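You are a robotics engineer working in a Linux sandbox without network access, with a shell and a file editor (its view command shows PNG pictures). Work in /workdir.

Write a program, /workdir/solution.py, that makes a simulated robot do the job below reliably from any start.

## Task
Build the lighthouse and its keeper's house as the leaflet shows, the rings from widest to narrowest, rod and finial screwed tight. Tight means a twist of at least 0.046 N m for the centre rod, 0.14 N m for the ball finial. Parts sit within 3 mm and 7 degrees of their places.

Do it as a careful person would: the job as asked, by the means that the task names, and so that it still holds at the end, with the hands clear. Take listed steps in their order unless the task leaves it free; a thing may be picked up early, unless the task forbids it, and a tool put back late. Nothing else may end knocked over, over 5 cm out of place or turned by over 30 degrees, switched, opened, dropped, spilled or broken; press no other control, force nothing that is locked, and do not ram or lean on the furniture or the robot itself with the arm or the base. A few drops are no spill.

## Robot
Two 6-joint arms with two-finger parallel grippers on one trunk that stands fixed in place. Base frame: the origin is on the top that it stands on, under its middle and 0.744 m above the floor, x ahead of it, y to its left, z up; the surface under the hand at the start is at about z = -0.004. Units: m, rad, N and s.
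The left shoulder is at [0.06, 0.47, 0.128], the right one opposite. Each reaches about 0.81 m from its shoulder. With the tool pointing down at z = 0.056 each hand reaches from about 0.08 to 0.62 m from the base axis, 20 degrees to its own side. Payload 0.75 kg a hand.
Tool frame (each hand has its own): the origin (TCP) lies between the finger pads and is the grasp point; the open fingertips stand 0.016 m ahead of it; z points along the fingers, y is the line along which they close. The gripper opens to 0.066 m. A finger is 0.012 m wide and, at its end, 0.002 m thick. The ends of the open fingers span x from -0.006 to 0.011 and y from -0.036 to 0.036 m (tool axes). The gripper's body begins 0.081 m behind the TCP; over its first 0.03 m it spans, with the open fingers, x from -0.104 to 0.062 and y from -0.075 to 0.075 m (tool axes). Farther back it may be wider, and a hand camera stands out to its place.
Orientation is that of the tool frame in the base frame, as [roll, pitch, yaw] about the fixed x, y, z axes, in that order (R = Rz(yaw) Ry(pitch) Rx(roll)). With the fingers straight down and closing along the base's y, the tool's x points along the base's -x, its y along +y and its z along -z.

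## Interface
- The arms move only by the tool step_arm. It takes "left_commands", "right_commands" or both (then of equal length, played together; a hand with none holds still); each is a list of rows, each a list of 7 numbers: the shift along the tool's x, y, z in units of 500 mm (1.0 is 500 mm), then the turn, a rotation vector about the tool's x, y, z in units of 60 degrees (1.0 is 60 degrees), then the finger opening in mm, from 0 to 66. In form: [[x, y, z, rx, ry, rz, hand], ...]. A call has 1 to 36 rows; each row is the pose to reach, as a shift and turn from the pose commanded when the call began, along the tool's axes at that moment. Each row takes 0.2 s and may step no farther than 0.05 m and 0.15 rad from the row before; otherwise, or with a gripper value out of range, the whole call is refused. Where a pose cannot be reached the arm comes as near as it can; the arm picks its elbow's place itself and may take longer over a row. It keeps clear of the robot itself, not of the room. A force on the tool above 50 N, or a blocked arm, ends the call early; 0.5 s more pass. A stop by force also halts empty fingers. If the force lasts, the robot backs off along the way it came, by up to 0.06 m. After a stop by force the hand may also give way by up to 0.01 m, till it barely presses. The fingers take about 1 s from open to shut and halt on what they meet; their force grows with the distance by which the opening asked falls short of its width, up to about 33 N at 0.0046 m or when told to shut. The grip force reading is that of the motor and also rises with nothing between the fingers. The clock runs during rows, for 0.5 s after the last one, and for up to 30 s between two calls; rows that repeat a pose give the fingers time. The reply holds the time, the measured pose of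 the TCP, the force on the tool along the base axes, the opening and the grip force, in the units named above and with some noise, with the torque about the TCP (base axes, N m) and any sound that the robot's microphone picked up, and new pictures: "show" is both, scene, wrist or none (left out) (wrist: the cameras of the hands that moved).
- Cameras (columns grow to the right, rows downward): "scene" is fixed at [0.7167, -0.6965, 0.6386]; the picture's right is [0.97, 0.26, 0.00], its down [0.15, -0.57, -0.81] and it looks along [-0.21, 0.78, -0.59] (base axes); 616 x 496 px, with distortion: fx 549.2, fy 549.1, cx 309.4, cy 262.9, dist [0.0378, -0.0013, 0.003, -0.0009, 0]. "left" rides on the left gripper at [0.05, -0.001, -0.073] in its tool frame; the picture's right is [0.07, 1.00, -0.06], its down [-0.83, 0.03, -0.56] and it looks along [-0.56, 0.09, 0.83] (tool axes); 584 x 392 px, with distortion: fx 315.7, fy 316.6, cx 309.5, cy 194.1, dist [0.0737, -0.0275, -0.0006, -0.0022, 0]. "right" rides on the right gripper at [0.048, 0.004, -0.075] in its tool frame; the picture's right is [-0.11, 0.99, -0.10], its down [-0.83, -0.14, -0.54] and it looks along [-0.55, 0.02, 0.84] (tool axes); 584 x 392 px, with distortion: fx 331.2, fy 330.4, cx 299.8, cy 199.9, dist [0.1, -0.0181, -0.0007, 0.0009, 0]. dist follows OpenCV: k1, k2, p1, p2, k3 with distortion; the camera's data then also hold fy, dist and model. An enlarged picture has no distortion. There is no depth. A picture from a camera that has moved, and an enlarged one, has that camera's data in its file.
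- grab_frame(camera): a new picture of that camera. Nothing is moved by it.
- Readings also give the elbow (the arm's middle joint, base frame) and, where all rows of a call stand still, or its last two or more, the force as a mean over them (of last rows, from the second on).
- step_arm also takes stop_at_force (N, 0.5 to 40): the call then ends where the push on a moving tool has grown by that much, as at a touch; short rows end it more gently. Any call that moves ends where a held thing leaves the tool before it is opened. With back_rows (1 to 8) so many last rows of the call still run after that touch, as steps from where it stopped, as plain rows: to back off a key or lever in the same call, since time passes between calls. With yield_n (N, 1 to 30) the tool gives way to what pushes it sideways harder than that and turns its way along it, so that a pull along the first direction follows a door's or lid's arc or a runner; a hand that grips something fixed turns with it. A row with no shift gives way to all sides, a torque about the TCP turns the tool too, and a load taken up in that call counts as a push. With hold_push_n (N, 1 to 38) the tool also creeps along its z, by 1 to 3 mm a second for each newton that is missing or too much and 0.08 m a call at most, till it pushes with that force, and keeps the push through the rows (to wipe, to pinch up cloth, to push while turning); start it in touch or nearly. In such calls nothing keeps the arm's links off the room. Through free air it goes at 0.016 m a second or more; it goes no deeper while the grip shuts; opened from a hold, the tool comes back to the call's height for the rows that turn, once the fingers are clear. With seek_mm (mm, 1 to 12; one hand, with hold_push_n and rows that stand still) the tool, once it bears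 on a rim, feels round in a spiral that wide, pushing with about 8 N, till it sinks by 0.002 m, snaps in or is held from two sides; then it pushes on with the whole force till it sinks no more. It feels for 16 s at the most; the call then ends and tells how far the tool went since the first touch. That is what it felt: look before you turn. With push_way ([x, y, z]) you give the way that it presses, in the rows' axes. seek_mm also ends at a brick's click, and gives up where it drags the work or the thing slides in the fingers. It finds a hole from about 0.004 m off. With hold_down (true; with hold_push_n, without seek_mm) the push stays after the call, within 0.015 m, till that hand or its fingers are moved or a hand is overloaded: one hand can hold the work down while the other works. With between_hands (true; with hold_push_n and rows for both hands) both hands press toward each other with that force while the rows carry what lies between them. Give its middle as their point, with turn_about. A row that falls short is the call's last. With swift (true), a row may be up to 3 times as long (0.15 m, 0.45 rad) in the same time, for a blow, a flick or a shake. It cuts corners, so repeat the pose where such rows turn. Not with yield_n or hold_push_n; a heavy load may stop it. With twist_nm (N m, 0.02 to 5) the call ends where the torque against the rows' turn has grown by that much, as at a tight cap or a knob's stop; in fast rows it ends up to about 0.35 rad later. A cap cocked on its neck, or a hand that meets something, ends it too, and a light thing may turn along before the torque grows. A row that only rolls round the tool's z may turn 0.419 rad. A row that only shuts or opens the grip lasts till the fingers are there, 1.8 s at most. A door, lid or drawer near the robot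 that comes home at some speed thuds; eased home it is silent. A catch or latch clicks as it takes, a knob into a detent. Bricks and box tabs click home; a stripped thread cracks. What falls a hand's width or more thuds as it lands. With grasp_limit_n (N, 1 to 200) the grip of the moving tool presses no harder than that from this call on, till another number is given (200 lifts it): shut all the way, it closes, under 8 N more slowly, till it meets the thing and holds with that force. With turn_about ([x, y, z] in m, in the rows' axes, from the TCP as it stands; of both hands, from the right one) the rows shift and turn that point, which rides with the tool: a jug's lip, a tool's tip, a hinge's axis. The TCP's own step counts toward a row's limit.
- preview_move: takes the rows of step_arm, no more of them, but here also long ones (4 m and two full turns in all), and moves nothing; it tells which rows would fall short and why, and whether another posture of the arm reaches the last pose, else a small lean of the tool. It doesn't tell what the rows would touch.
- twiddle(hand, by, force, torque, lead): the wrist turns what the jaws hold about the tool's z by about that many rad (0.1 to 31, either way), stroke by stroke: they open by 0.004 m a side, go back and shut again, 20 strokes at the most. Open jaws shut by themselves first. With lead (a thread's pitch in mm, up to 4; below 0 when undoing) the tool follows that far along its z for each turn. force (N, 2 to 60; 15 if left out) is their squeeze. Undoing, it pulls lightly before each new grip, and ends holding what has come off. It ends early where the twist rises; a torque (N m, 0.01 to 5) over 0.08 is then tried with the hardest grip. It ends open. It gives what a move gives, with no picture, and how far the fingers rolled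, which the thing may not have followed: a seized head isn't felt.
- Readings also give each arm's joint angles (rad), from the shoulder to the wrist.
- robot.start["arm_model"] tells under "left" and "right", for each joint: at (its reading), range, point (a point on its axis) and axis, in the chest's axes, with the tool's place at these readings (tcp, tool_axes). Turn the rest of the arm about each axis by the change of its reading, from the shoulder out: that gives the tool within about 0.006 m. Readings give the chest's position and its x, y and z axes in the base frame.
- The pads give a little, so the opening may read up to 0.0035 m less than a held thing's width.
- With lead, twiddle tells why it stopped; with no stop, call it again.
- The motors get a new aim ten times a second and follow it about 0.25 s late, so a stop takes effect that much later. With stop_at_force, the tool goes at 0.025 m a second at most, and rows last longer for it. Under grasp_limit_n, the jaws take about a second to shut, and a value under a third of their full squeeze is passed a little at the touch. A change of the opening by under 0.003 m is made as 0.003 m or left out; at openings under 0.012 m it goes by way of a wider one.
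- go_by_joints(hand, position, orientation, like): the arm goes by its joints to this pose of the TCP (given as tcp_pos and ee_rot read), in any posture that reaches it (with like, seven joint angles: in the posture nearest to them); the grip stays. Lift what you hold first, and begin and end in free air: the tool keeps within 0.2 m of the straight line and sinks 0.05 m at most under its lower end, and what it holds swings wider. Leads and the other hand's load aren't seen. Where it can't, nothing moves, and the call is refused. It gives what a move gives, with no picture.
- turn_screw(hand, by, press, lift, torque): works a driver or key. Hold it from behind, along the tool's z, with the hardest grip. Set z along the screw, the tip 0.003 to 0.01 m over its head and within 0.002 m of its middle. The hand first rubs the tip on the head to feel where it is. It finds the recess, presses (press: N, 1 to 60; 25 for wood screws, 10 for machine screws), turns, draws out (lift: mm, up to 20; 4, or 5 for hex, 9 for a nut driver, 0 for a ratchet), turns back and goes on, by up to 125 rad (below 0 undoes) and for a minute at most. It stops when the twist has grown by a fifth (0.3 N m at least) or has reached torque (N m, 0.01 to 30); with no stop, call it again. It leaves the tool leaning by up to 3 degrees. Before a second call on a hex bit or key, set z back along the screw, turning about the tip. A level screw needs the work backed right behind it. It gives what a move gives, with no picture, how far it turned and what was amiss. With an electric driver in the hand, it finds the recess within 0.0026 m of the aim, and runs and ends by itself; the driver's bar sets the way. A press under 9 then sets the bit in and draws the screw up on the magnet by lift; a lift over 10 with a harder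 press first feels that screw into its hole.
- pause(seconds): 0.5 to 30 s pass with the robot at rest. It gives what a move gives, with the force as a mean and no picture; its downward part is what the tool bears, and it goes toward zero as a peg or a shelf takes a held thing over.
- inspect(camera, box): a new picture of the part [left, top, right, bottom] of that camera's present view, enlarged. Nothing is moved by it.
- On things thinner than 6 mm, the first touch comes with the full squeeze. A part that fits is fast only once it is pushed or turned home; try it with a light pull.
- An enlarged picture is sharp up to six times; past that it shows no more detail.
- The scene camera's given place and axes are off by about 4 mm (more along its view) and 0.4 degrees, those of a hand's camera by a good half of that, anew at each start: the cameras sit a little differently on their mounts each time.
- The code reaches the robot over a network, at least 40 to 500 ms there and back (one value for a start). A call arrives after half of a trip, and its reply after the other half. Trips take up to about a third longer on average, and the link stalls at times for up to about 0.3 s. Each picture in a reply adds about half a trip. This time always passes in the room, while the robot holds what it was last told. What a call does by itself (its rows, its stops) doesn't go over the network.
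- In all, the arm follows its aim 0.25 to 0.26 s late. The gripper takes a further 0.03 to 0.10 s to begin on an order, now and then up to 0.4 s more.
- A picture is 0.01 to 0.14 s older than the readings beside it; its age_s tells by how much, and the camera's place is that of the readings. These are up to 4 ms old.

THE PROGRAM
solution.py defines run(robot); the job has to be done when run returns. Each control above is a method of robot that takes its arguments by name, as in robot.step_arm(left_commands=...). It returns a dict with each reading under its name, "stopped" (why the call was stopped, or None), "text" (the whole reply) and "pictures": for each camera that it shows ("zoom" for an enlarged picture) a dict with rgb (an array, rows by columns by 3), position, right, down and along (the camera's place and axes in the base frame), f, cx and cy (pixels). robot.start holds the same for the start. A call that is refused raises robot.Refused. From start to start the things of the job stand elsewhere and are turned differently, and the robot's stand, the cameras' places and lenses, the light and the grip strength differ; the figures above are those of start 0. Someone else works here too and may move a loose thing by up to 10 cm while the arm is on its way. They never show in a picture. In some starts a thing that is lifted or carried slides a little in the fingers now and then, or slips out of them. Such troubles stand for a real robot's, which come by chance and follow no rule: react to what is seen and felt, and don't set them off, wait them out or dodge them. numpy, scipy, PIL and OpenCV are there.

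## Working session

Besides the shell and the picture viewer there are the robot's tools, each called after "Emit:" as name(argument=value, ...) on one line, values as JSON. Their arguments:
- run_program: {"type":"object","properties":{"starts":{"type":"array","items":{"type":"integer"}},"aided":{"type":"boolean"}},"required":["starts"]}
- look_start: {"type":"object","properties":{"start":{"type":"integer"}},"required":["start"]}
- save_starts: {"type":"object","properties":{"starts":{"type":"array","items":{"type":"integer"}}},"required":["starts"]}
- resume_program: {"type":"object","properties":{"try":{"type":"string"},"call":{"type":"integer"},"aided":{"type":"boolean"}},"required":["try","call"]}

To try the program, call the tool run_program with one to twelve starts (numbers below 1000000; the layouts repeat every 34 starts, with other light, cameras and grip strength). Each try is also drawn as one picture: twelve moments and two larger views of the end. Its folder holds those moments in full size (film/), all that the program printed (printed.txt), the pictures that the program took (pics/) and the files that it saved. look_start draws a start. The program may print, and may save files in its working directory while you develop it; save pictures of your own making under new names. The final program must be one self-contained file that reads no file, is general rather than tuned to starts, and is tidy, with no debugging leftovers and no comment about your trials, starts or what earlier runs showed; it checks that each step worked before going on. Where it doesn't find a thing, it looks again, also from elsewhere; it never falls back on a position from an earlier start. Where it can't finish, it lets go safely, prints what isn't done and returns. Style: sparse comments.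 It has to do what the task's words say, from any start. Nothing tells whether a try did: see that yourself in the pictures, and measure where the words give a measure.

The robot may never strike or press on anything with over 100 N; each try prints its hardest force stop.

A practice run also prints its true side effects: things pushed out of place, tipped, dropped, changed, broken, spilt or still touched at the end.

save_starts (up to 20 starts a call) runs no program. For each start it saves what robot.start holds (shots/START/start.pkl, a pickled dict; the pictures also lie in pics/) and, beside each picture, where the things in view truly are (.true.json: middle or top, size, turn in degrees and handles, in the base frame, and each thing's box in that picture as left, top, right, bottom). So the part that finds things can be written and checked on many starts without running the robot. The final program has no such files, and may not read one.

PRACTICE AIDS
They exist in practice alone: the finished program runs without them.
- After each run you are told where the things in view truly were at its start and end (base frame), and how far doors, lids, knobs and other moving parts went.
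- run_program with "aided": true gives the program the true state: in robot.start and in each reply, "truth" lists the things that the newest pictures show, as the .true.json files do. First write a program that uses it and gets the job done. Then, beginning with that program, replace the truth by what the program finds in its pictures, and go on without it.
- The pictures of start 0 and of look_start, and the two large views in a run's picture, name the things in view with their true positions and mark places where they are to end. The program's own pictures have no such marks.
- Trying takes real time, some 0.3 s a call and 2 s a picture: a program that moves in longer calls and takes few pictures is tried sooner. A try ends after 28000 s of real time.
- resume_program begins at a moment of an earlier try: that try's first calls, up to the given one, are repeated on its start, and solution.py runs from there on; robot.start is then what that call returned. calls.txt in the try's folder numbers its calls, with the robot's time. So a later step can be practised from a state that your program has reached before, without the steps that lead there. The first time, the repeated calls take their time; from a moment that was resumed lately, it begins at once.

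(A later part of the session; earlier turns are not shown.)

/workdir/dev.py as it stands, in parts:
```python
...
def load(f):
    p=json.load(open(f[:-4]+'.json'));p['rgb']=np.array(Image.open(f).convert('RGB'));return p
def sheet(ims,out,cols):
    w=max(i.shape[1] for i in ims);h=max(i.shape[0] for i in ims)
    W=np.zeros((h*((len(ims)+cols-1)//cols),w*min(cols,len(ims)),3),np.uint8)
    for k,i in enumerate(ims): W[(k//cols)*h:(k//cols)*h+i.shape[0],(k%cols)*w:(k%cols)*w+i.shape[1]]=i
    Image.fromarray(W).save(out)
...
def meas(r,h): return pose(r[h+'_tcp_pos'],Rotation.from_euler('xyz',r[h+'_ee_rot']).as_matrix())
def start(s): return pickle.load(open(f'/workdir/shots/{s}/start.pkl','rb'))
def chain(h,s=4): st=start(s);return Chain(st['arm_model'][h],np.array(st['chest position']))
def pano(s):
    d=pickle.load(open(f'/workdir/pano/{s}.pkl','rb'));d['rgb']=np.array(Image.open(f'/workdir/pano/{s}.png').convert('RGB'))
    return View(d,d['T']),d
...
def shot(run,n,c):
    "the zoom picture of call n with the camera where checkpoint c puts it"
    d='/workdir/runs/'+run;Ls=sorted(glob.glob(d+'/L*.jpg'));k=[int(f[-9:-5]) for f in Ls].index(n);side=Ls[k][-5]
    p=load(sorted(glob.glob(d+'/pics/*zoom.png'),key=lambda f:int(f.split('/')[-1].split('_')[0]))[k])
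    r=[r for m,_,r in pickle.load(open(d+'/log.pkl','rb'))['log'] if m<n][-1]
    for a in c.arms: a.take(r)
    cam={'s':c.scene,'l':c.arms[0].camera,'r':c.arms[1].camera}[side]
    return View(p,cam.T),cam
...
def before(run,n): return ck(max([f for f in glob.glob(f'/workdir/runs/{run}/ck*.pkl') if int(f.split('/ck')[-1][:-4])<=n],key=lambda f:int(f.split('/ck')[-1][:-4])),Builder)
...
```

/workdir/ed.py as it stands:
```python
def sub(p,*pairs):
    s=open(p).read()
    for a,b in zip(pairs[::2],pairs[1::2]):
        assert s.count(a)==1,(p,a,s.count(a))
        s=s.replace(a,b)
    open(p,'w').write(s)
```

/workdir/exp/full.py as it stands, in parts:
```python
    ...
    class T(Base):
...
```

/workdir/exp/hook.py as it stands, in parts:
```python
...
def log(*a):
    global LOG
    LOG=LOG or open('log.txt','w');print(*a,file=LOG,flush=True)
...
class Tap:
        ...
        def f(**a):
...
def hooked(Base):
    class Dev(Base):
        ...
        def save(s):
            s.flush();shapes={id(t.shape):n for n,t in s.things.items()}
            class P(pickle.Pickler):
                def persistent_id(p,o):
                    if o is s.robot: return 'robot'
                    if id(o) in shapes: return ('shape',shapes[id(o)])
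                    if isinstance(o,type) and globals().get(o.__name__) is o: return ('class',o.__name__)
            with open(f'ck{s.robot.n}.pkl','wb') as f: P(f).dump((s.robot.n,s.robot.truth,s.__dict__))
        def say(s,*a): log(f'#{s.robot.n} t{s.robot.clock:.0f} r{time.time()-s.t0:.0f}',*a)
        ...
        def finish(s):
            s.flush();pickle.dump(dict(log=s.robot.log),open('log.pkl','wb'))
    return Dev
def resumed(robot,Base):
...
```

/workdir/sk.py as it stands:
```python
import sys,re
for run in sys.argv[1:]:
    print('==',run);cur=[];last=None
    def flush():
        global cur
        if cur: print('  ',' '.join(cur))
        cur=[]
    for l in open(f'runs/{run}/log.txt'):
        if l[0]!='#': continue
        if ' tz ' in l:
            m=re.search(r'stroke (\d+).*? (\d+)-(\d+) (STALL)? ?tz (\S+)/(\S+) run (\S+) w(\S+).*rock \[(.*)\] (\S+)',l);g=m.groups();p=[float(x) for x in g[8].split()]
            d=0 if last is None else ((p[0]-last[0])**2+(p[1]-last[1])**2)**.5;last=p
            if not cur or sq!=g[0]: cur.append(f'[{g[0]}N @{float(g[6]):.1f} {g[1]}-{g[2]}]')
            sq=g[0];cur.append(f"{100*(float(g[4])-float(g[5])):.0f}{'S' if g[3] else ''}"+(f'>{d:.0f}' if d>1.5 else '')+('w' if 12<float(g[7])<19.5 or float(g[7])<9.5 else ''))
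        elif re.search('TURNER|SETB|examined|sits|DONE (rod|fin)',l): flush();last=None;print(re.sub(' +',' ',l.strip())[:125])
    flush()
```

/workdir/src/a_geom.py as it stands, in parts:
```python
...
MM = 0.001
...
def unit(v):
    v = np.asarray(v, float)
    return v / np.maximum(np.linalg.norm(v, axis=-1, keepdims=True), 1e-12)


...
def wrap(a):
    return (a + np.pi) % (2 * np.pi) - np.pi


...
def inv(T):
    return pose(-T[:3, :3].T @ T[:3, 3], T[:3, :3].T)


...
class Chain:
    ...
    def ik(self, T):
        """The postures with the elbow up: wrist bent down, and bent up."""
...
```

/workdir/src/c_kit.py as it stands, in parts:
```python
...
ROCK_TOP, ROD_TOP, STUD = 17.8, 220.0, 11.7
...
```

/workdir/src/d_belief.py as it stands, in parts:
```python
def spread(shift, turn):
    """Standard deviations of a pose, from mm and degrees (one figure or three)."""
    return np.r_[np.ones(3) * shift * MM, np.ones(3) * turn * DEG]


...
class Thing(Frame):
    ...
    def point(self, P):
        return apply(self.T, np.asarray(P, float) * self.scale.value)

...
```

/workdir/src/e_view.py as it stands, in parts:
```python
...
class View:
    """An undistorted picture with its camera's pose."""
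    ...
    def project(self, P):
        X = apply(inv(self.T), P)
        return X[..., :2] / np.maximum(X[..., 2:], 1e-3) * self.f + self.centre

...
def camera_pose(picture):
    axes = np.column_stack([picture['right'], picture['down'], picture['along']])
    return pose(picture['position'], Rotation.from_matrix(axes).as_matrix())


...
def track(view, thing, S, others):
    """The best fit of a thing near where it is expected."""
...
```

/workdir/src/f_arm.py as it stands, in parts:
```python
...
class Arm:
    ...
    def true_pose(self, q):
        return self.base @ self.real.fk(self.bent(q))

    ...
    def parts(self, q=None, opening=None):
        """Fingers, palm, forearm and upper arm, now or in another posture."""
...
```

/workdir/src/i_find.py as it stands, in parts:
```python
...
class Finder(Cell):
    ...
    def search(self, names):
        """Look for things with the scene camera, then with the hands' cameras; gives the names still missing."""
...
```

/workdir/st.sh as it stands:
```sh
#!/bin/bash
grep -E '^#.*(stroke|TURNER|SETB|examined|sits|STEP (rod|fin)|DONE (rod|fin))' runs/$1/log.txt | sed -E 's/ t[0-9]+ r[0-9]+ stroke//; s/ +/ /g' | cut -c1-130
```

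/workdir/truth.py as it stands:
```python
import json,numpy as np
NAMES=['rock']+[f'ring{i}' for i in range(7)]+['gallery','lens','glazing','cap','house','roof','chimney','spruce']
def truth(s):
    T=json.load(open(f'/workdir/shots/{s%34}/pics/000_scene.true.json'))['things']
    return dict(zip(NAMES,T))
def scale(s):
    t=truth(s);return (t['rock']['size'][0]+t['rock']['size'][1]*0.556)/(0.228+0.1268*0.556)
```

```bash
cd /workdir; awk '/STEP rod/{f=1} /TURNER/{exit} f' runs/030_start122/log.txt | grep -vE "^   [0-9]+[slr] (ring|house|roof|chim|spruce|gall|lens|glaz)" | cut -c1-110 | tail -32; awk '/TURNER/{f=1} /DONE rod/{print;exit} f' runs/030_start122/log.txt | grep -E "rod|sits" | cut -c1-110 | tail -6; ls runs/030_start122 | grep -E "L0(28|29|38|39)" | tr '\n' ' '; cat mont.py
```

```text
   271s rock     sh0.93 n62 su2 d[ 0.1 -0.2  0.   0.  -0.  -0.1] err[ 1.3 -4.8  4. ] tilt 0.2/0
   271s rod      sh1.00 n15 su2 d[-0.   0.3  0.2 -0.4  0.4 -0. ] 
   272l rock     sh0.87 n156 su7 d[-0.2  0.4  0.3  0.2 -0.1  0. ] err[ 1.3 -4.7  4. ] tilt 0.2/0
   272l rod      sh1.00 n62 su5 d[-0.1  0.2 -0.4 -0.1 -0.7  0.3] 
    272 line_up [-1.1  2.  13.7] tilt 0.7 rock [405.1 -89.3] 92.2 [17.2 10.2 -2.1]
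   274s rock     sh0.95 n61 su1 d[ 0.2 -0.1 -0.   0.  -0.  -0.1] err[ 1.4 -4.8  3.9] tilt 0.2/0
   274s rod      sh1.00 n15 su1 d[ 0.2  0.2  0.1  0.2 -0.2  0. ] 
   275l rock     sh0.85 n158 su5 d[-0.2  0.3  0.2  0.1 -0.1  0.1] err[ 1.3 -4.8  3.9] tilt 0.2/0
   275l rod      sh0.97 n59 su3 d[-0.1  0.4 -0.6 -0.1 -0.1  0. ] 
    275 line_up [-0.1 -1.3 14.7] tilt 0.5 rock [405.1 -89.3] 92.2 [-13.9  -7.1  -1.5]
   277s rock     sh0.96 n50 su4 d[-3.1  2.6  0.   0.  -0.  -0.4] err[-2.8  0.8  3.9] tilt 0.2/0
   277s rod      sh0.94 n18 su14 d[-0.4 -1.4 -1.1 -0.2  0.2 -0. ] 
   278l rock     MOVED sh0.99 n140 su3 d[ 4.4 -4.3  0.  -0.3 -0.1  0.5] err[ 1.6 -3.4  3.6] tilt 0.2/0
   278l rod      sh0.84 n67 su3 d[-0.   0.4 -0.4  0.4  0.2 -0. ] 
    278 thread [1.1 1.2 3.4] tilt 0.2 rock [406.4 -91. ] 92.3 [3.4 1.2 5.3]
#278 t423 r670 let go drop 0
   281s rod      sh0.96 n52 su0 d[-1.   0.2  0.3  0.1  0.1  0.3] 
   281s rock     sh1.00 n29 su13 d[-3.   3.6 -0.2  0.1 -0.1 -0.1] err[-2.   0.2  3.7] tilt 0.2/0
   282l rod      sh0.84 n126 su8 d[ 0.7 -0.1  0.5  0.1  0.1 -0. ] 
   282l rock     NO sh0.78 n75 su52 d[ 2.5 -1.5  0.2  0.2 -0.2  0.4] err[-1.8  0.2  3.6] tilt 0.3/0
   283r rod      sh0.87 n100 su1 d[ 0.1 -0.2  0.2  0.3  0.5 -0.2] 
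    283 sits [-0.5 -0.6 -0.7] tilt 0.1 rock [403.  -87.4] 92.4 
   286l rock     sh0.96 n210 su7 d[ 1.2 -0.9  0.4  0.5 -0.2 -0.6] err[-2.   0.   3.3] tilt 0.2/0
   286l rod      sh0.90 n37 su3 d[-0.7  0.5 -0.5  0.1  0.1  0.1] 
   288l rock     sh0.86 n198 su5 d[ 0.9 -0.  -0.1  0.1  0.3 -0.1] err[-1.7 -0.   3.3] tilt 0.2/0
   288l rod      sh0.97 n17 su2 d[ 0.1 -0.1  0.1  0.1  0.2  0. ] 
   292s rock     sh0.70 n142 su8 d[ 3.5 -3.6  0.  -0.   0.1  0.4] err[ 1.7 -3.7  3.1] tilt 0.2/0
   292s rod      sh0.97 n130 su1 d[-0.4 -0.1  0.2 -0.  -0.   0.1] 
   293l rock     sh0.95 n53 su10 d[-0.3  0.5  1.   0.2  0.1  0.1] err[ 1.6 -3.5  3.2] tilt 0.2/0
    293 __init__ [-0.3  0.2 -0.6] tilt 0.2 rock [406.4 -91. ] 92.3 
   294r rod      sh0.92 n70 su3 d[ 1.3  4.5  4.3  0.3 -0.3  0.1] 
   296r rod      sh0.94 n85 su2 d[-1.2 -1.4  0.9 -0.1 -0.   0.1] 
   384r rod      sh0.93 n85 su0 d[-0.4  0.5 -0.4 -0.  -0.   0.1] 
   388s rod      sh0.97 n189 su1 d[ 0.7  2.1  0.8  0.  -0.1 -0.2] 
   389r rod      sh0.91 n71 su0 d[-1.  -0.1 -1.8 -0.1  0.2  0. ] 
   390l rod      sh0.93 n47 su6 d[-0.8  0.7 -0.9 -0.1 -0.2  0.1] 
    390 sits [0.4 0.4 0.1] tilt 0.0 rock [405.9 -89.2] 91.9 
#390 t667 r1417 DONE rod [ 0.  0. -0.] rock [405.9 -89.2] 91.9
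L0281s.jpg L0282l.jpg L0283r.jpg L0286l.jpg L0288l.jpg L0292s.jpg L0293l.jpg L0294r.jpg L0296r.jpg L0384r.jpg L0388s.jpg L0389r.jpg L0390l.jpg L0393r.jpg L0395r.jpg L0397r.jpg import sys
from PIL import Image, ImageDraw
def mont(files,out,cols=3,scale=1.0):
    ims=[Image.open(f).convert('RGB') for f in files]
    if scale!=1: ims=[i.resize((int(i.width*scale),int(i.height*scale)),Image.LANCZOS) for i in ims]
    w=max(i.width for i in ims);h=max(i.height for i in ims)
    rows=(len(ims)+cols-1)//cols
    W=Image.new('RGB',(w*cols,h*rows))
    for k,i in enumerate(ims):
        W.paste(i,((k%cols)*w,(k//cols)*h))
        ImageDraw.Draw(W).text(((k%cols)*w+2,(k//cols)*h+2),files[k].split('/')[-1][:-4],fill=(255,0,255))
    W.save(out)
if __name__=='__main__':
    mont(sys.argv[4:],sys.argv[1],int(sys.argv[2]),float(sys.argv[3]))
```

```bash
cd /workdir/runs/030_start122; python3 ../../mont.py ../../v/m.jpg 3 0.75 L0274s.jpg L0277s.jpg L0278l.jpg L0281s.jpg L0282l.jpg L0283r.jpg L0293l.jpg L0294r.jpg L0390l.jpg
```

```text
(no output)
```

View /workdir/v/m.jpg

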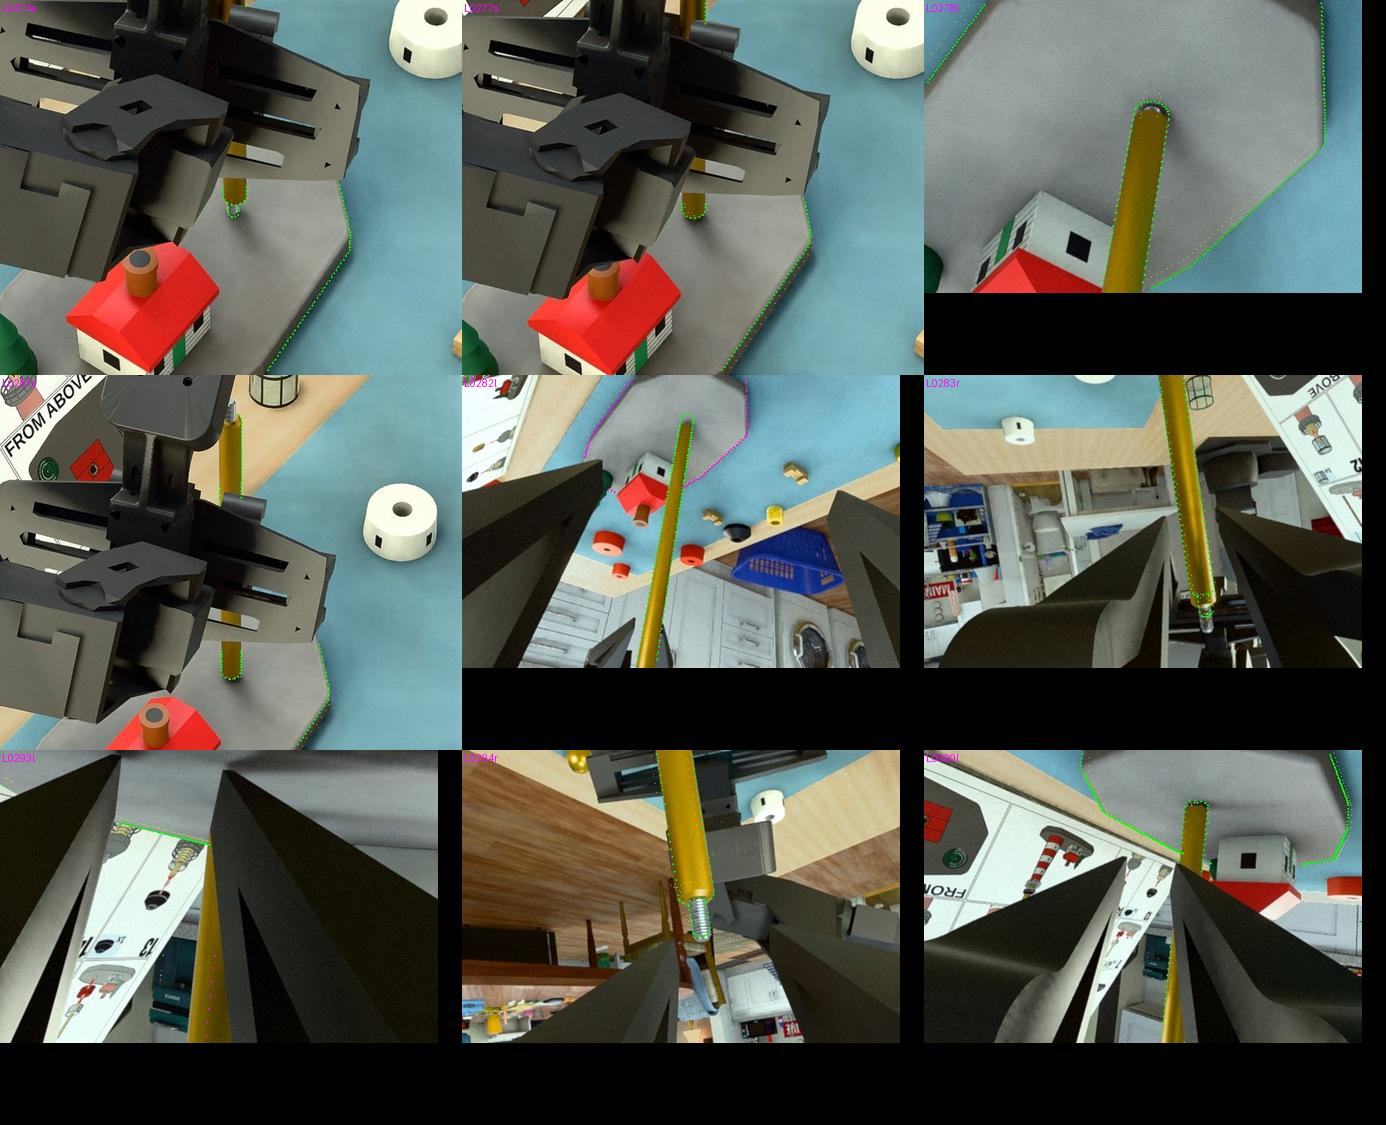

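```bash
cd /workdir; ./st.sh 030_start131 | tail -16; awk '/TURNER/{f=1} /DONE rod/{print;exit} f' runs/030_start131/log.txt | grep -E "rod|sits" | cut -c1-110 | tail -6; for s in 125 126 127 128 129 130 132 133; do python3 sk.py 030_start$s | grep -E "TURNER|\[10N|\[200N" | cut -c1-170 | sed 's/home.*//' | paste - -; done; ls runs/030_start131/pics 2>/dev/null | wc -l
```

```text
#425 10 1-18 tz 0.34/0.32 run 4.96 w10.7 sq12 [0.4 0.2 1. ] rock [405.1 -50.6] 87.5
#432 10 1-18 tz 0.42/0.32 run 5.31 w10.7 sq14 [0.4 0.2 0.6] rock [405.5 -50.8] 87.5
#439 10 1-18 tz 0.36/0.32 run 5.67 w10.4 sq13 [0.4 0.2 0.2] rock [405.5 -50.5] 87.5
#446 10 1-18 tz 0.32/0.32 run 6.02 w10.4 sq13 [ 0.4 0.2 -0. ] rock [405.4 -50.2] 87.5
#453 10 1-18 tz 0.32/0.31 run 6.37 w10.7 sq14 [ 0.4 0.2 -0. ] rock [405.2 -50.1] 87.5
#464 200 4-14 tz 0.45/0.30 run 6.58 w10.0 sq33 [ 0.4 0.2 -0.1] rock [405.9 -50.2] 87.5
#471 200 4-14 tz 0.26/0.32 run 6.79 w10.0 sq33 [ 0.4 0.2 -0.1] rock [406. -50.2] 87.5
#478 200 4-14 tz 0.32/0.32 run 7.00 w10.0 sq33 [ 0.4 0.2 -0.2] rock [406.5 -50.1] 87.5
#485 200 4-14 tz 0.28/0.32 run 7.21 w10.0 sq33 [ 0.4 0.2 -0.2] rock [406.7 -49.7] 87.5
#492 200 4-14 tz 0.23/0.31 run 7.42 w10.0 sq33 [ 0.4 0.2 -0.2] rock [407. -49.8] 87.5
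#499 200 4-14 tz 0.27/0.30 run 7.62 w10.0 sq34 [ 0.4 0.2 -0.2] rock [407.5 -49.8] 87.5
#506 200 4-14 tz 0.24/0.30 run 7.83 w10.0 sq33 [ 0.4 0.2 -0.2] rock [407.6 -49.4] 87.5
#513 200 4-14 tz 0.36/0.30 run 8.04 w10.0 sq33 [ 0.4 0.2 -0.2] rock [408.4 -49.4] 87.5
#520 200 4-14 tz 0.20/0.30 run 8.25 w10.0 sq33 [ 0.4 0.2 -0.1] rock [408.8 -49.4] 87.5
#527 200 4-14 tz 0.36/0.30 run 8.46 w10.0 sq33 [ 0.4 0.2 -0.1] rock [409. -49.4] 87.5
#532 t1321 r4525 DONE rod [0. 0. 0.] rock [405.6 -49.6] 82.9
   522l rod      sh0.78 n85 su0 d[ 0.7  0.4  1.1 -0.1 -0.1  0. ] 
   527l rod      sh0.99 n79 su0 d[ 0.5  0.4 -1.   0.1  0.   0. ] 
   531s rod      sh0.96 n169 su1 d[ 0.9 -1.  -0.5 -0.1  0.2 -0.2] 
   532l rod      sh0.95 n62 su0 d[-0.4  0.3 -0.7  0.1  0.1  0. ] 
    532 sits [ 0.2  0.1 -0.3] tilt 0.2 rock [405.6 -49.6] 82.9 
#532 t1321 r4525 DONE rod [0. 0. 0.] rock [405.6 -49.6] 82.9
#294 t480 r695 TURNER h 4.2 right 120.0 	   [10N @0.3 1-15] -5 -2 -6 -2 -2 1 -1 -2 -1 -4 -4 1 0 0 1 3 [200N @4.9 3-13] -2 2 2 7 10 11 12
#932 t1686 r3419 TURNER h 5.9 right 142.5 	   [10N @0.3 1-18] 2 -5 1 -1 -1 3 -1 1 -4 -1 -1 2 4 2
#316 t484 r762 TURNER h 6.5 left 157.5 	   [10N @0.4 1-20] 7 0 3 5 6 3 1 5 3 -5 7 1 5 -5 2 3 9 [200N @6.9 5-15] 23 18
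#928 t1725 r3942 TURNER h 7.9 left 157.5 	   [10N @0.4 1-20] -1 1 -3 1 -2 -1 -1
#303 t487 r785 TURNER h 4.8 left 322.5 	   [10N @0.8 1-42] 7 5 4 2 1 -1 [200N @5.3 16-26] 4 7 11 9 11
#853 t1524 r3309 TURNER h 6.3 left 187.5 	   [10N @0.5 1-24] -4 -1 -3 4 4 -3 3 2 1 -1
#400 t593 r892 TURNER h 5.0 left 120.0 	   [10N @0.3 1-15] -3 0 -6 1 -1 0 -1 -4 -2 0 0 -3 0 -1 2 6 -2 1 [200N @5.5 3-13] -1 17 27
#1019 t1787 r3737 TURNER h 6.0 left 120.0 	   [10N @0.3 1-15] 4 -31 3 9 14>2 4 4>2 0>2 7 5
#271 t466 r702 TURNER h 4.9 left 120.0 	   [10N @0.3 1-15] -2 0 -2 -9 -3 -1 -2 -5 -1 -17 -5 -6 -5 -5 -4 -4 -3 -8 [200N @5.5 2-12] -1 -7 6 1 -2 1 0 -2 0 0 -1
#916 t1773 r4323 TURNER h 7.0 left 127.5 	   [10N @0.3 1-16] 0 -1 -7 -4 0
#351 t608 r908 TURNER h 5.7 right 127.5 	   [10N @0.3 1-16] -6 -4 1 -5 -3 -1 -6 -7 -2 -5 -2 -4 -5 1 -7 -2 -2 -4 -4 [200N @6.2 5-15] 1 2 -6 5 15 16 18
#990 t1964 r4398 TURNER h 7.6 left 112.5 	   [10N @0.3 1-14] 2 -10 -4 -3 -2
#310 t485 r723 TURNER h 5.6 right 112.5 	   [10N @0.3 1-14] 1 3 1 3 3 2 -2 3 -2 0 2 -4 1 2 -2 4 1 -1 -1 -3 1 -1 [200N @6.2 3-13] 11 19 23
#968 t1631 r3616 TURNER h 6.7 right 127.5 	   [10N @0.3 1-16] -4 0 1 5 -1 0 3 3 2 6 1 4 3 4 2 -3
#269 t425 r684 TURNER h 6.6 left 165.0 	   [10N @0.4 1-21] 3 -3 -25 -1 -34 0 3 6 4 1 4 1 6 0 1 2 -1 [200N @7.3 5-15] 8 11 12 10
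788
```

```bash
cd /workdir; for s in 129 131 127 133; do awk '/TURNER/{f=1} /DONE rod/{print;exit} f' runs/030_start$s/log.txt | grep -E "rod|sits" | cut -c1-90 | tail -5 | head -4; done; cat dev.py | sed -n 21,200p | grep -E "^def " 
```

```text
   478l rod      sh0.92 n80 su1 d[-1.7  0.5 -0.5 -0.   0.4  0. ] 
   482s rod      sh1.00 n190 su2 d[-0.1 -1.7 -0.2 -0.5  0.3 -0.1] 
   483l rod      sh0.99 n58 su0 d[-0.9 -0.7  0.7 -0.   0.  -0.1] 
    483 sits [ 0.3  0.2 -0.1] tilt 0.4 rock [462.5 -26.1] 74.5 
   527l rod      sh0.99 n79 su0 d[ 0.5  0.4 -1.   0.1  0.   0. ] 
   531s rod      sh0.96 n169 su1 d[ 0.9 -1.  -0.5 -0.1  0.2 -0.2] 
   532l rod      sh0.95 n62 su0 d[-0.4  0.3 -0.7  0.1  0.1  0. ] 
    532 sits [ 0.2  0.1 -0.3] tilt 0.2 rock [405.6 -49.6] 82.9 
   395l rod      sh0.85 n190 su2 d[-0.1 -1.4  1.  -0.5 -0.1 -0.1] 
   399s rod      sh0.96 n164 su1 d[ 0.4 -0.5 -0.3  0.1  0.4 -0.1] 
   400l rod      sh0.81 n201 su2 d[ 0.5 -0.3 -1.2  0.1 -0.3 -0. ] 
    400 sits [ 0.3  0.2 -0.3] tilt 0.3 rock [421.1  62. ] 98.5 
   420l rod      sh0.96 n79 su2 d[-2.2  0.  -1.3 -0.1  0.6  0.1] 
   424s rod      sh0.94 n161 su0 d[ 0.1  1.2 -0.6 -0.   0.1  0.1] 
   425l rod      sh0.91 n64 su1 d[ 0.3 -1.5  1.1 -0.2  0.3 -0. ] 
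    425 sits [ 0.4  0.2 -2.3] tilt 0.6 rock [436.5  32.8] 79.9 
def chain(h,s=4): st=start(s);return Chain(st['arm_model'][h],np.array(st['chest position']))
def pano(s):
def tru(s): return dict(zip(NEW,truth(s).values()))
def draw(view,things,others=(),im=None):
def ck(path,cls=None):
def topview(c,extra=(),k=700):
def last(run,cls=None): return ck(max(glob.glob(f'/workdir/runs/{run}/ck*.pkl'),key=lambda f:int(f.split('/ck')[-1][:-4])),cls or Builder)
def leanof(T): return np.arctan2(-T[2,0],-T[2,2])/DEG
def why(c,b,arm,hold):
def explain(c,name,mc=9):
def shot(run,n,c):
def readings(run): return {n:r for n,_,r in pickle.load(open(f'/workdir/runs/{run}/log.pkl','rb'))['log']}
def before(run,n): return ck(max([f for f in glob.glob(f'/workdir/runs/{run}/ck*.pkl') if int(f.split('/ck')[-1][:-4])<=n],key=lambda f:int(f.split('/ck')[-1][:-4])),Builder)
def gaps(c,arm,q=None,lim=0.04):
```

```bash
cd /workdir; grep -A8 "^def shot" dev.py; ls runs/030_start129/pics | head -4; ls runs/030_start129 | grep -v jpg | tr '\n' ' '; cat > t15.py <<'E'
from dev import *
import re
ims=[]
for s in (122,129,131,127,133,125):
    run=f'030_start{s}';L=open(f'runs/{run}/log.txt').read()
    n=int(re.search(r'#(\d+) .*DONE rod',L)[1]);c=before(run,n)
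    k=max(int(m) for m in re.findall(r' (\d+)s rod',L) if int(m)<=n);k0=max(int(m) for m in re.findall(r' (\d+)s rod',L) if int(m)<=int(re.search(r'#(\d+) .*TURNER',L)[1]))
    for kk in (k0,k):
        v=shot(run,kk,c);v.T=c.scene.T;u=v.project(c.things['rod'].T[:3,3]).astype(int)
        ims.append(cv2.resize(np.ascontiguousarray(cv2.copyMakeBorder(v.rgb,40,40,40,40,0)[u[1]:u[1]+80,u[0]:u[0]+80]),None,fx=3,fy=3,interpolation=cv2.INTER_CUBIC))
sheet(ims[::2]+ims[1::2],'v/m.jpg',6)
E
./py t15.py
```

```text
def shot(run,n,c):
    "the zoom picture of call n with the camera where checkpoint c puts it"
    d='/workdir/runs/'+run;Ls=sorted(glob.glob(d+'/L*.jpg'));k=[int(f[-9:-5]) for f in Ls].index(n);side=Ls[k][-5]
    p=load(sorted(glob.glob(d+'/pics/*zoom.png'),key=lambda f:int(f.split('/')[-1].split('_')[0]))[k])
    r=[r for m,_,r in pickle.load(open(d+'/log.pkl','rb'))['log'] if m<n][-1]
    for a in c.arms: a.take(r)
    cam={'s':c.scene,'l':c.arms[0].camera,'r':c.arms[1].camera}[side]
    return View(p,cam.T),cam
def readings(run): return {n:r for n,_,r in pickle.load(open(f'/workdir/runs/{run}/log.pkl','rb'))['log']}
000_left.json
000_left.png
000_right.json
000_right.png
ck126.pkl ck167.pkl ck220.pkl ck271.pkl ck4.pkl ck483.pkl ck520.pkl ck552.pkl ck595.pkl ck631.pkl ck663.pkl ck698.pkl ck729.pkl ck763.pkl ck765.pkl ck794.pkl ck826.pkl ck863.pkl ck89.pkl ck916.pkl log.txt pics printed.txt solution.py Traceback (most recent call last):
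  File "/workdir/t15.py", line 9, in <module>
    v=shot(run,kk,c);v.T=c.scene.T;u=v.project(c.things['rod'].T[:3,3]).astype(int)
  File "/workdir/dev.py", line 68, in shot
    r=[r for m,_,r in pickle.load(open(d+'/log.pkl','rb'))['log'] if m<n][-1]
                                  ~~~~^^^^^^^^^^^^^^^^^^^
FileNotFoundError: [Errno 2] No such file or directory: '/workdir/runs/030_start122/log.pkl'
```

View /workdir/v/m.jpg

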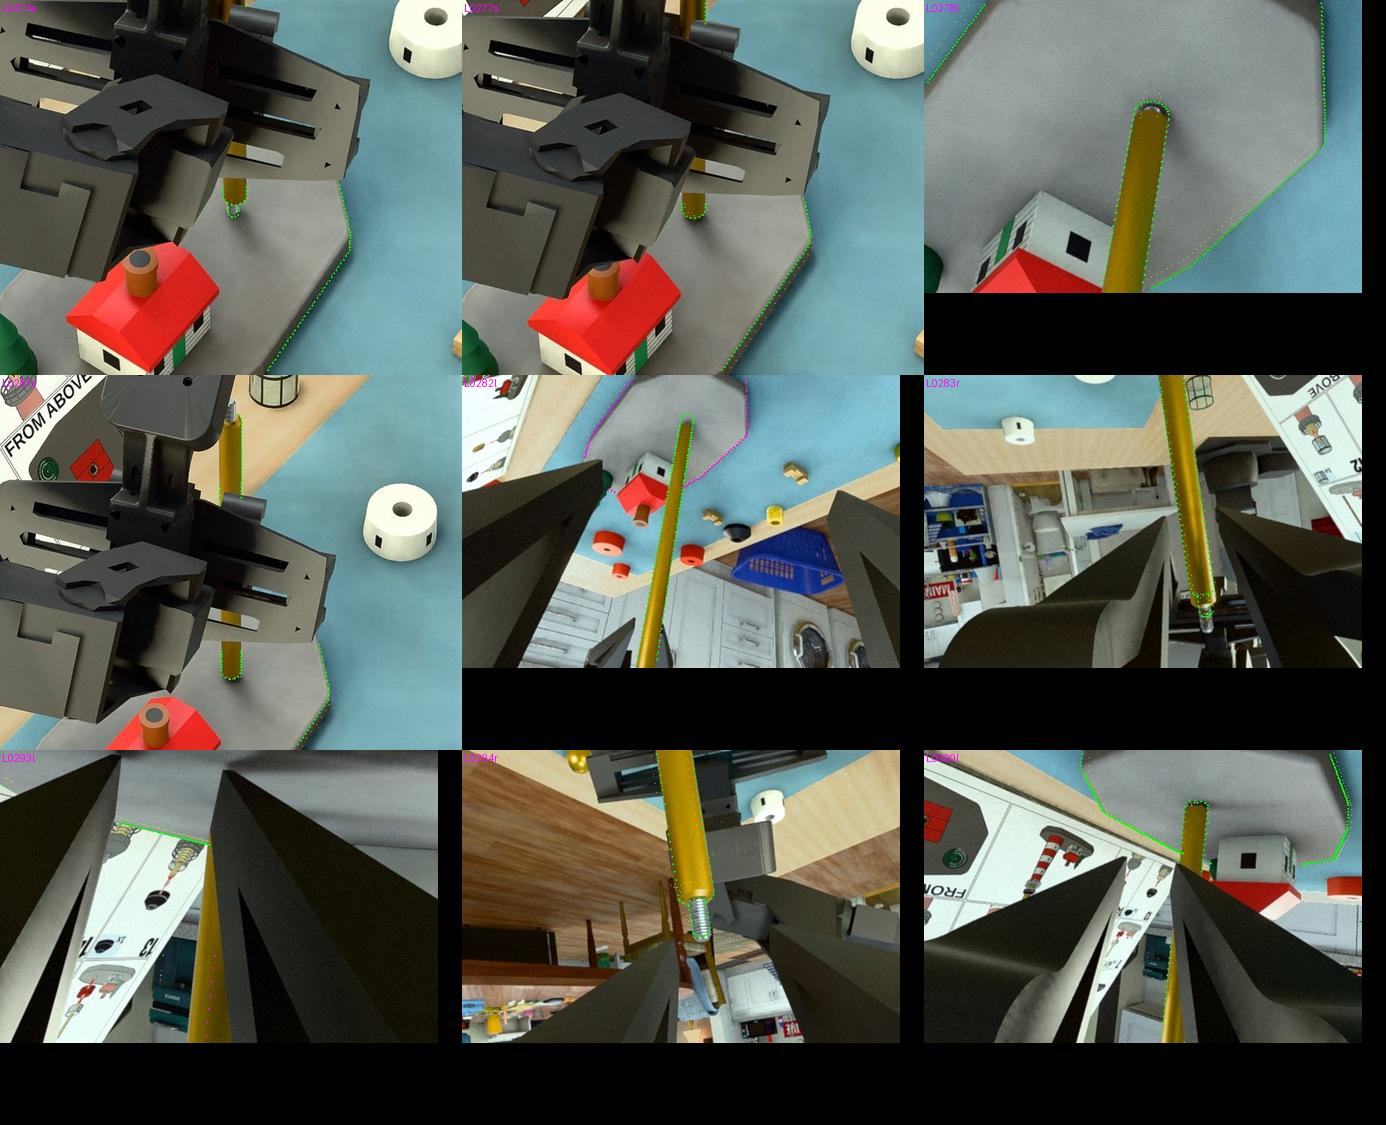

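```bash
cd /workdir; python3 - <<'E'
import ed
ed.sub('exp/hook.py',"            with open(f'ck{s.robot.n}.pkl'","            pickle.dump(dict(log=s.robot.log),open('log.pkl','wb'))\n            with open(f'ck{s.robot.n}.pkl'")
open('dev.py','a').write('''
def rawshot(run,n):
    d='/workdir/runs/'+run;Ls=sorted(glob.glob(d+'/L*.jpg'));k=[int(f[-9:-5]) for f in Ls].index(n)
    p=load(sorted(glob.glob(d+'/pics/*zoom.png'),key=lambda f:int(f.split('/')[-1].split('_')[0]))[k]);return View(p,camera_pose(p))
''')
ed.sub('t15.py',"v=shot(run,kk,c)","v=rawshot(run,kk)")
E
./py t15.py && echo ok
```

```text
ok
```

View /workdir/v/m.jpg

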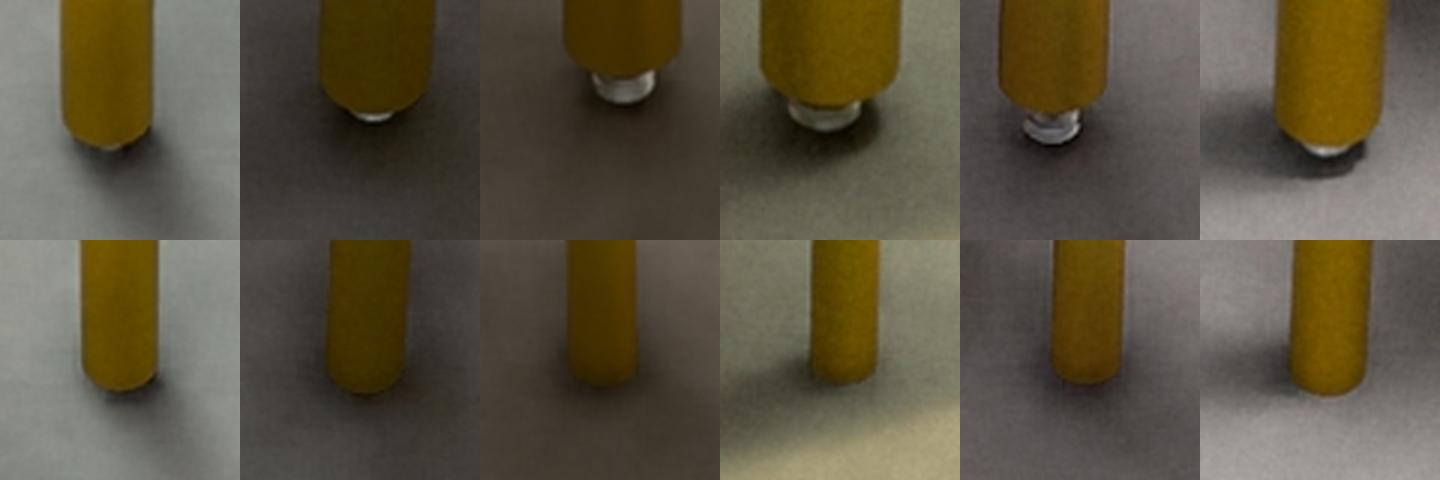

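```bash
cd /workdir; cat > t16.py <<'E'
from dev import *
import re
def descent(run,name,idx):
    L=open(f'runs/{run}/log.txt').read()
    ms=list(re.finditer(r'#(\d+) .*TURNER h (\S+) (\w+)',L));m=ms[idx]
    n0=int(m[1]);c=before(run,n0);arm=c.arms[m[3]=='right'];t=c.things[name]
    part=L[m.end():ms[idx+1].start() if idx+1<len(ms) else None].split('DONE')[0]
    mount=inv(meas(pano(int(run.split('start')[1]))[1]['start'],arm.side))@camera_pose(pano(int(run.split('start')[1]))[1]['start']['pictures'][arm.side])
    out=[];z0=None;top=(0,0,ROD_TOP) if name=='rod' else (0,0,11)
    for mm in re.finditer(r'#(\d+) .*stroke (\d+) .* run (\S+)',part):
        n=int(mm[1]);rays=[]
        ks=[int(k) for k in re.findall(rf' (\d+){arm.side[0]} {name}',part) if n-7<int(k)<=n][-2:]
        for k in ks:
            v=rawshot(run,k);Tr=v.T@inv(mount)
            q=min(arm.chain.ik(Tr),key=lambda q:abs(q[4]-arm.q[4]));q=arm.q+wrap(q-arm.q)
            v.T=arm.true_pose(q)@arm.camera.value
            f=track(v,t,np.diag(np.r_[spread(5,.3),.002]**2),arm.parts(q,26)[:1])
            rays.append((v.T[:3,3],unit(f.thing.point(top)-v.T[:3,3])))
        A=sum(np.eye(3)-np.outer(d,d) for p,d in rays);b=sum((np.eye(3)-np.outer(d,d))@p for p,d in rays)
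        z=np.linalg.solve(A,b)[2]/MM;z0=z0 or z+float(mm[3])/2
        out.append(f"{mm[3][:-1]}{'*' if mm[2]=='200' else ''}:{z0-z:.1f}")
    print(run,name,'h',m[2],' '.join(out))
for a in sys.argv[3:]: descent(a,sys.argv[1],int(sys.argv[2]))
E
./py t16.py rod 0 030_start129 030_start131 030_start130 030_start122 030_start125 030_start124
```

```text
030_start129 rod h 4.9 0.2:0.1 0.5:0.5 0.8:0.7 1.1:1.1 1.4:1.3 1.7:1.5 2.0:1.9 2.3:2.1 2.6:2.4 2.9:2.6 3.2:2.8 3.5:3.2 3.7:2.7 4.0:4.0 4.3:3.2 4.6:3.5 4.9:4.9 5.2:5.1 5.4*:5.1 5.6*:5.5 5.8*:3.1 6.0*:5.7 6.2*:5.7 6.5*:2.9 6.7*:4.8 6.9*:4.6 7.1*:5.7 7.3*:5.4 7.5*:5.7
030_start131 rod h 6.0 0.3:0.2 0.7:0.7 1.0:0.9 1.4:1.2 1.7:1.9 2.1:1.8 2.4:2.3 2.8:2.7 3.1:3.1 3.5:3.4 3.9:3.7 4.2:4.4 4.6:4.4 4.9:4.7 5.3:5.2 5.6:5.5 6.0:5.7 6.3:6.1 6.5*:5.7 6.7*:5.9 7.0*:6.9 7.2*:4.7 7.4*:4.7 7.6*:4.6 7.8*:5.8 8.0*:6.2 8.2*:4.4 8.4*:6.4
030_start130 rod h 5.7 0.3:0.2 0.6:0.3 0.9:0.9 1.2:1.0 1.5:1.3 1.8:1.5 2.1:1.9 2.5:2.3 2.8:1.7 3.1:2.7 3.4:1.3 3.7:3.3 4.0:3.7 4.3:3.9 4.6:4.3 5.0:4.3 5.3:4.7 5.6:3.7 5.9:4.5 6.1*:5.4 6.3*:5.6 6.5*:5.9 6.7*:5.8 6.9*:6.2 7.1*:6.2 7.4*:6.2
030_start122 rod h -0.7 0.2*:0.1 0.4*:0.2 0.6*:0.4 0.8*:0.9 1.0*:1.1 1.2*:1.2 1.4*:1.4 1.6*:1.5 1.8*:1.7 2.0*:2.2 2.2*:2.2 2.5*:2.4
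030_start125 rod h 4.2 0.2:0.1 0.5:0.4 0.8:0.8 1.1:1.3 1.4:1.2 1.7:1.8 2.0:1.7 2.3:2.3 2.6:2.5 2.9:2.7 3.2:3.1 3.5:3.1 3.7:3.5 4.0:3.9 4.3:4.2 4.6:4.5 4.8*:5.0 5.0*:5.0 5.2*:5.3 5.5*:5.7 5.7*:5.6 5.9*:5.8 6.1*:5.6
030_start124 rod h 5.8 0.2:0.1 0.5:0.3 0.7:0.5 1.0:0.7 1.2:1.1 1.5:1.3 1.7:1.6 2.0:1.8 2.2:2.2 2.5:2.3 2.7:2.2 3.0:2.7 3.2:2.9 3.5:3.0 3.7:3.4 4.0:3.7 4.2:3.9 4.5:4.2 4.7:4.5 5.0:4.7 5.2:5.1 5.5:5.1 5.7:5.6 6.0:5.9 6.2:6.1 6.4*:6.2 6.6*:6.3
```

```bash
cd /workdir; cat > th.py <<'E'
import sys,re,glob
for d in sorted(sum((glob.glob(f'runs/{r}_*') for r in sys.argv[2:]),[])):
    cur=None;out=[]
    for l in open(d+'/log.txt'):
        if ' STEP ' in l: cur=l.split('STEP ')[1].strip()
        m=re.search(r' thread \[(.*?)\] tilt (\S+)',l)
        if m and cur==sys.argv[1]: out.append('('+','.join(m[1].split())+')')
    if out: print(d[5:].replace('_start',':'),' '.join(out[:14]))
E
python3 th.py finial 027 028 030; echo; python3 th.py spruce 030
```

```text
027:114 (12.6,3.,61.5) (-0.2,-0.7,11.4) (0.1,0.3,6.9)
027:115 (19.4,-5.7,49.7) (-0.3,-0.2,11.7) (-0.7,-0.8,11.5) (0.6,-0.,12.2) (-0.9,0.,11.5) (0.8,-0.7,11.6) (1.1,-0.1,12.7) (-0.3,-0.9,12.6) (2.2,0.2,14.1) (-0.5,1.6,11.5) (-0.9,0.6,10.3) (-0.4,-0.6,13.4) (0.5,0.3,12.5) (0.4,0.8,10.9)
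027:116 (12.2,4.4,60.) (1.9,-0.7,13.) (1.8,-0.4,12.6) (-0.4,0.2,13.6) (0.1,-0.1,5.3)
027:117 (10.8,7.2,54.) (1.,-0.8,11.8) (-0.4,-0.1,12.3) (0.3,-0.,5.7)
027:118 (9.3,15.8,56.7) (0.9,0.1,12.8) (0.8,-0.2,11.8) (0.5,-0.2,12.5) (-0.2,0.1,6.1)
027:119 (-15.1,14.4,53.1) (-1.,-0.2,11.9) (-0.,0.2,9.9) (-0.2,0.5,4.9)
027:120 (7.6,12.3,59.1) (1.3,1.,15.) (0.4,-0.1,13.3) (-0.,0.,5.8)
027:121 (7.5,7.2,59.2) (-1.5,1.8,14.7) (0.5,0.5,13.3) (-0.2,0.7,11.5) (-0.1,-1.4,14.8) (0.3,-0.7,13.9) (-0.3,-0.3,7.)
028:111 (11.5,11.8,58.9) (-0.3,0.1,6.2)
028:116 (8.7,6.,66.) (-0.2,0.2,6.2)
028:118 (8.8,14.7,58.9) (0.1,-0.1,6.9)
028:54 (10.4,11.7,60.7) (-0.2,0.4,5.9)
028:55 (-9.,13.7,62.1) (0.2,-0.1,7.4)
028:56 (6.9,15.2,57.9) (0.4,-0.2,7.1)
028:57 (7.,16.2,61.6) (-0.1,-0.1,6.3)
030:122 (11.6,12.1,59.9) (-0.2,0.1,7.7)
030:123 (-7.6,11.6,61.8) (-0.3,-0.2,6.8)
030:124 (6.7,15.3,58.9) (-0.2,0.1,7.3)
030:125 (8.3,14.2,59.8) (0.3,0.1,9.3) (0.1,-0.1,9.9) (0.9,-0.3,6.2)
030:126 (10.5,15.,56.4) (0.4,-0.5,8.1)
030:127 (11.5,7.2,61.6) (0.5,0.6,6.4)
030:128 (4.7,20.2,55.) (-0.,-0.3,6.2)
030:129 (7.7,17.,61.5) (0.3,0.5,8.7)
030:130 (16.4,7.9,63.9) (-0.,-0.2,7.6)
030:132 (-9.9,5.5,62.7) (-0.1,-0.5,6.7)
030:133 (-18.4,8.1,52.1) (-0.3,-0.,8.3)

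030:122 (8.1,15.7,56.5) (-0.4,0.4,1.1)
030:123 (-14.7,-0.5,58.5) (-4.1,-1.7,1.6) (-3.3,-1.6,5.9) (-4.1,-1.4,1.5) (-3.1,-1.4,6.3) (-3.4,-2.1,6.4) (1.,9.3,60.3) (0.,0.1,2.)
030:124 (5.5,15.2,61.5) (1.3,3.,7.4) (-1.5,-4.9,8.3) (2.3,2.6,8.6) (1.4,3.6,6.7) (1.3,2.7,6.5) (0.6,0.4,2.6)
030:125 (3.4,13.8,59.) (-0.3,0.5,2.2)
030:126 (-3.6,15.6,55.3) (1.6,-0.3,7.4) (2.,-1.2,7.2) (-0.6,0.8,3.5)
030:127 (-11.,5.1,57.6) (-0.2,0.1,5.4) (0.1,-0.5,6.1) (-0.3,-0.7,6.) (-0.8,0.5,3.8)
030:128 (0.7,9.4,58.7) (1.1,4.9,3.2) (1.8,4.9,6.7) (0.3,-0.9,7.3) (0.6,-0.5,6.8) (0.2,-0.3,6.4) (1.3,6.,3.5) (-0.1,-0.7,6.7) (0.1,-0.4,6.4) (-6.3,6.1,62.2) (0.2,-0.6,5.8) (-0.4,0.7,2.8)
030:129 (2.1,14.2,63.) (-0.1,-0.2,5.8) (-0.5,0.7,2.7)
030:130 (-13.7,-2.7,57.2) (-4.6,-1.4,1.2) (0.8,0.4,6.3) (-0.3,-0.,5.4) (0.7,0.2,6.1) (0.4,-0.,5.9) (-0.9,-0.2,5.2) (-0.6,-0.2,3.6)
030:131 (-7.,6.4,59.6) (0.3,0.3,3.3)
030:132 (-13.3,-6.8,60.5) (0.4,1.,3.1)
030:133 (1.6,12.4,60.) (0.2,0.8,2.1)
```

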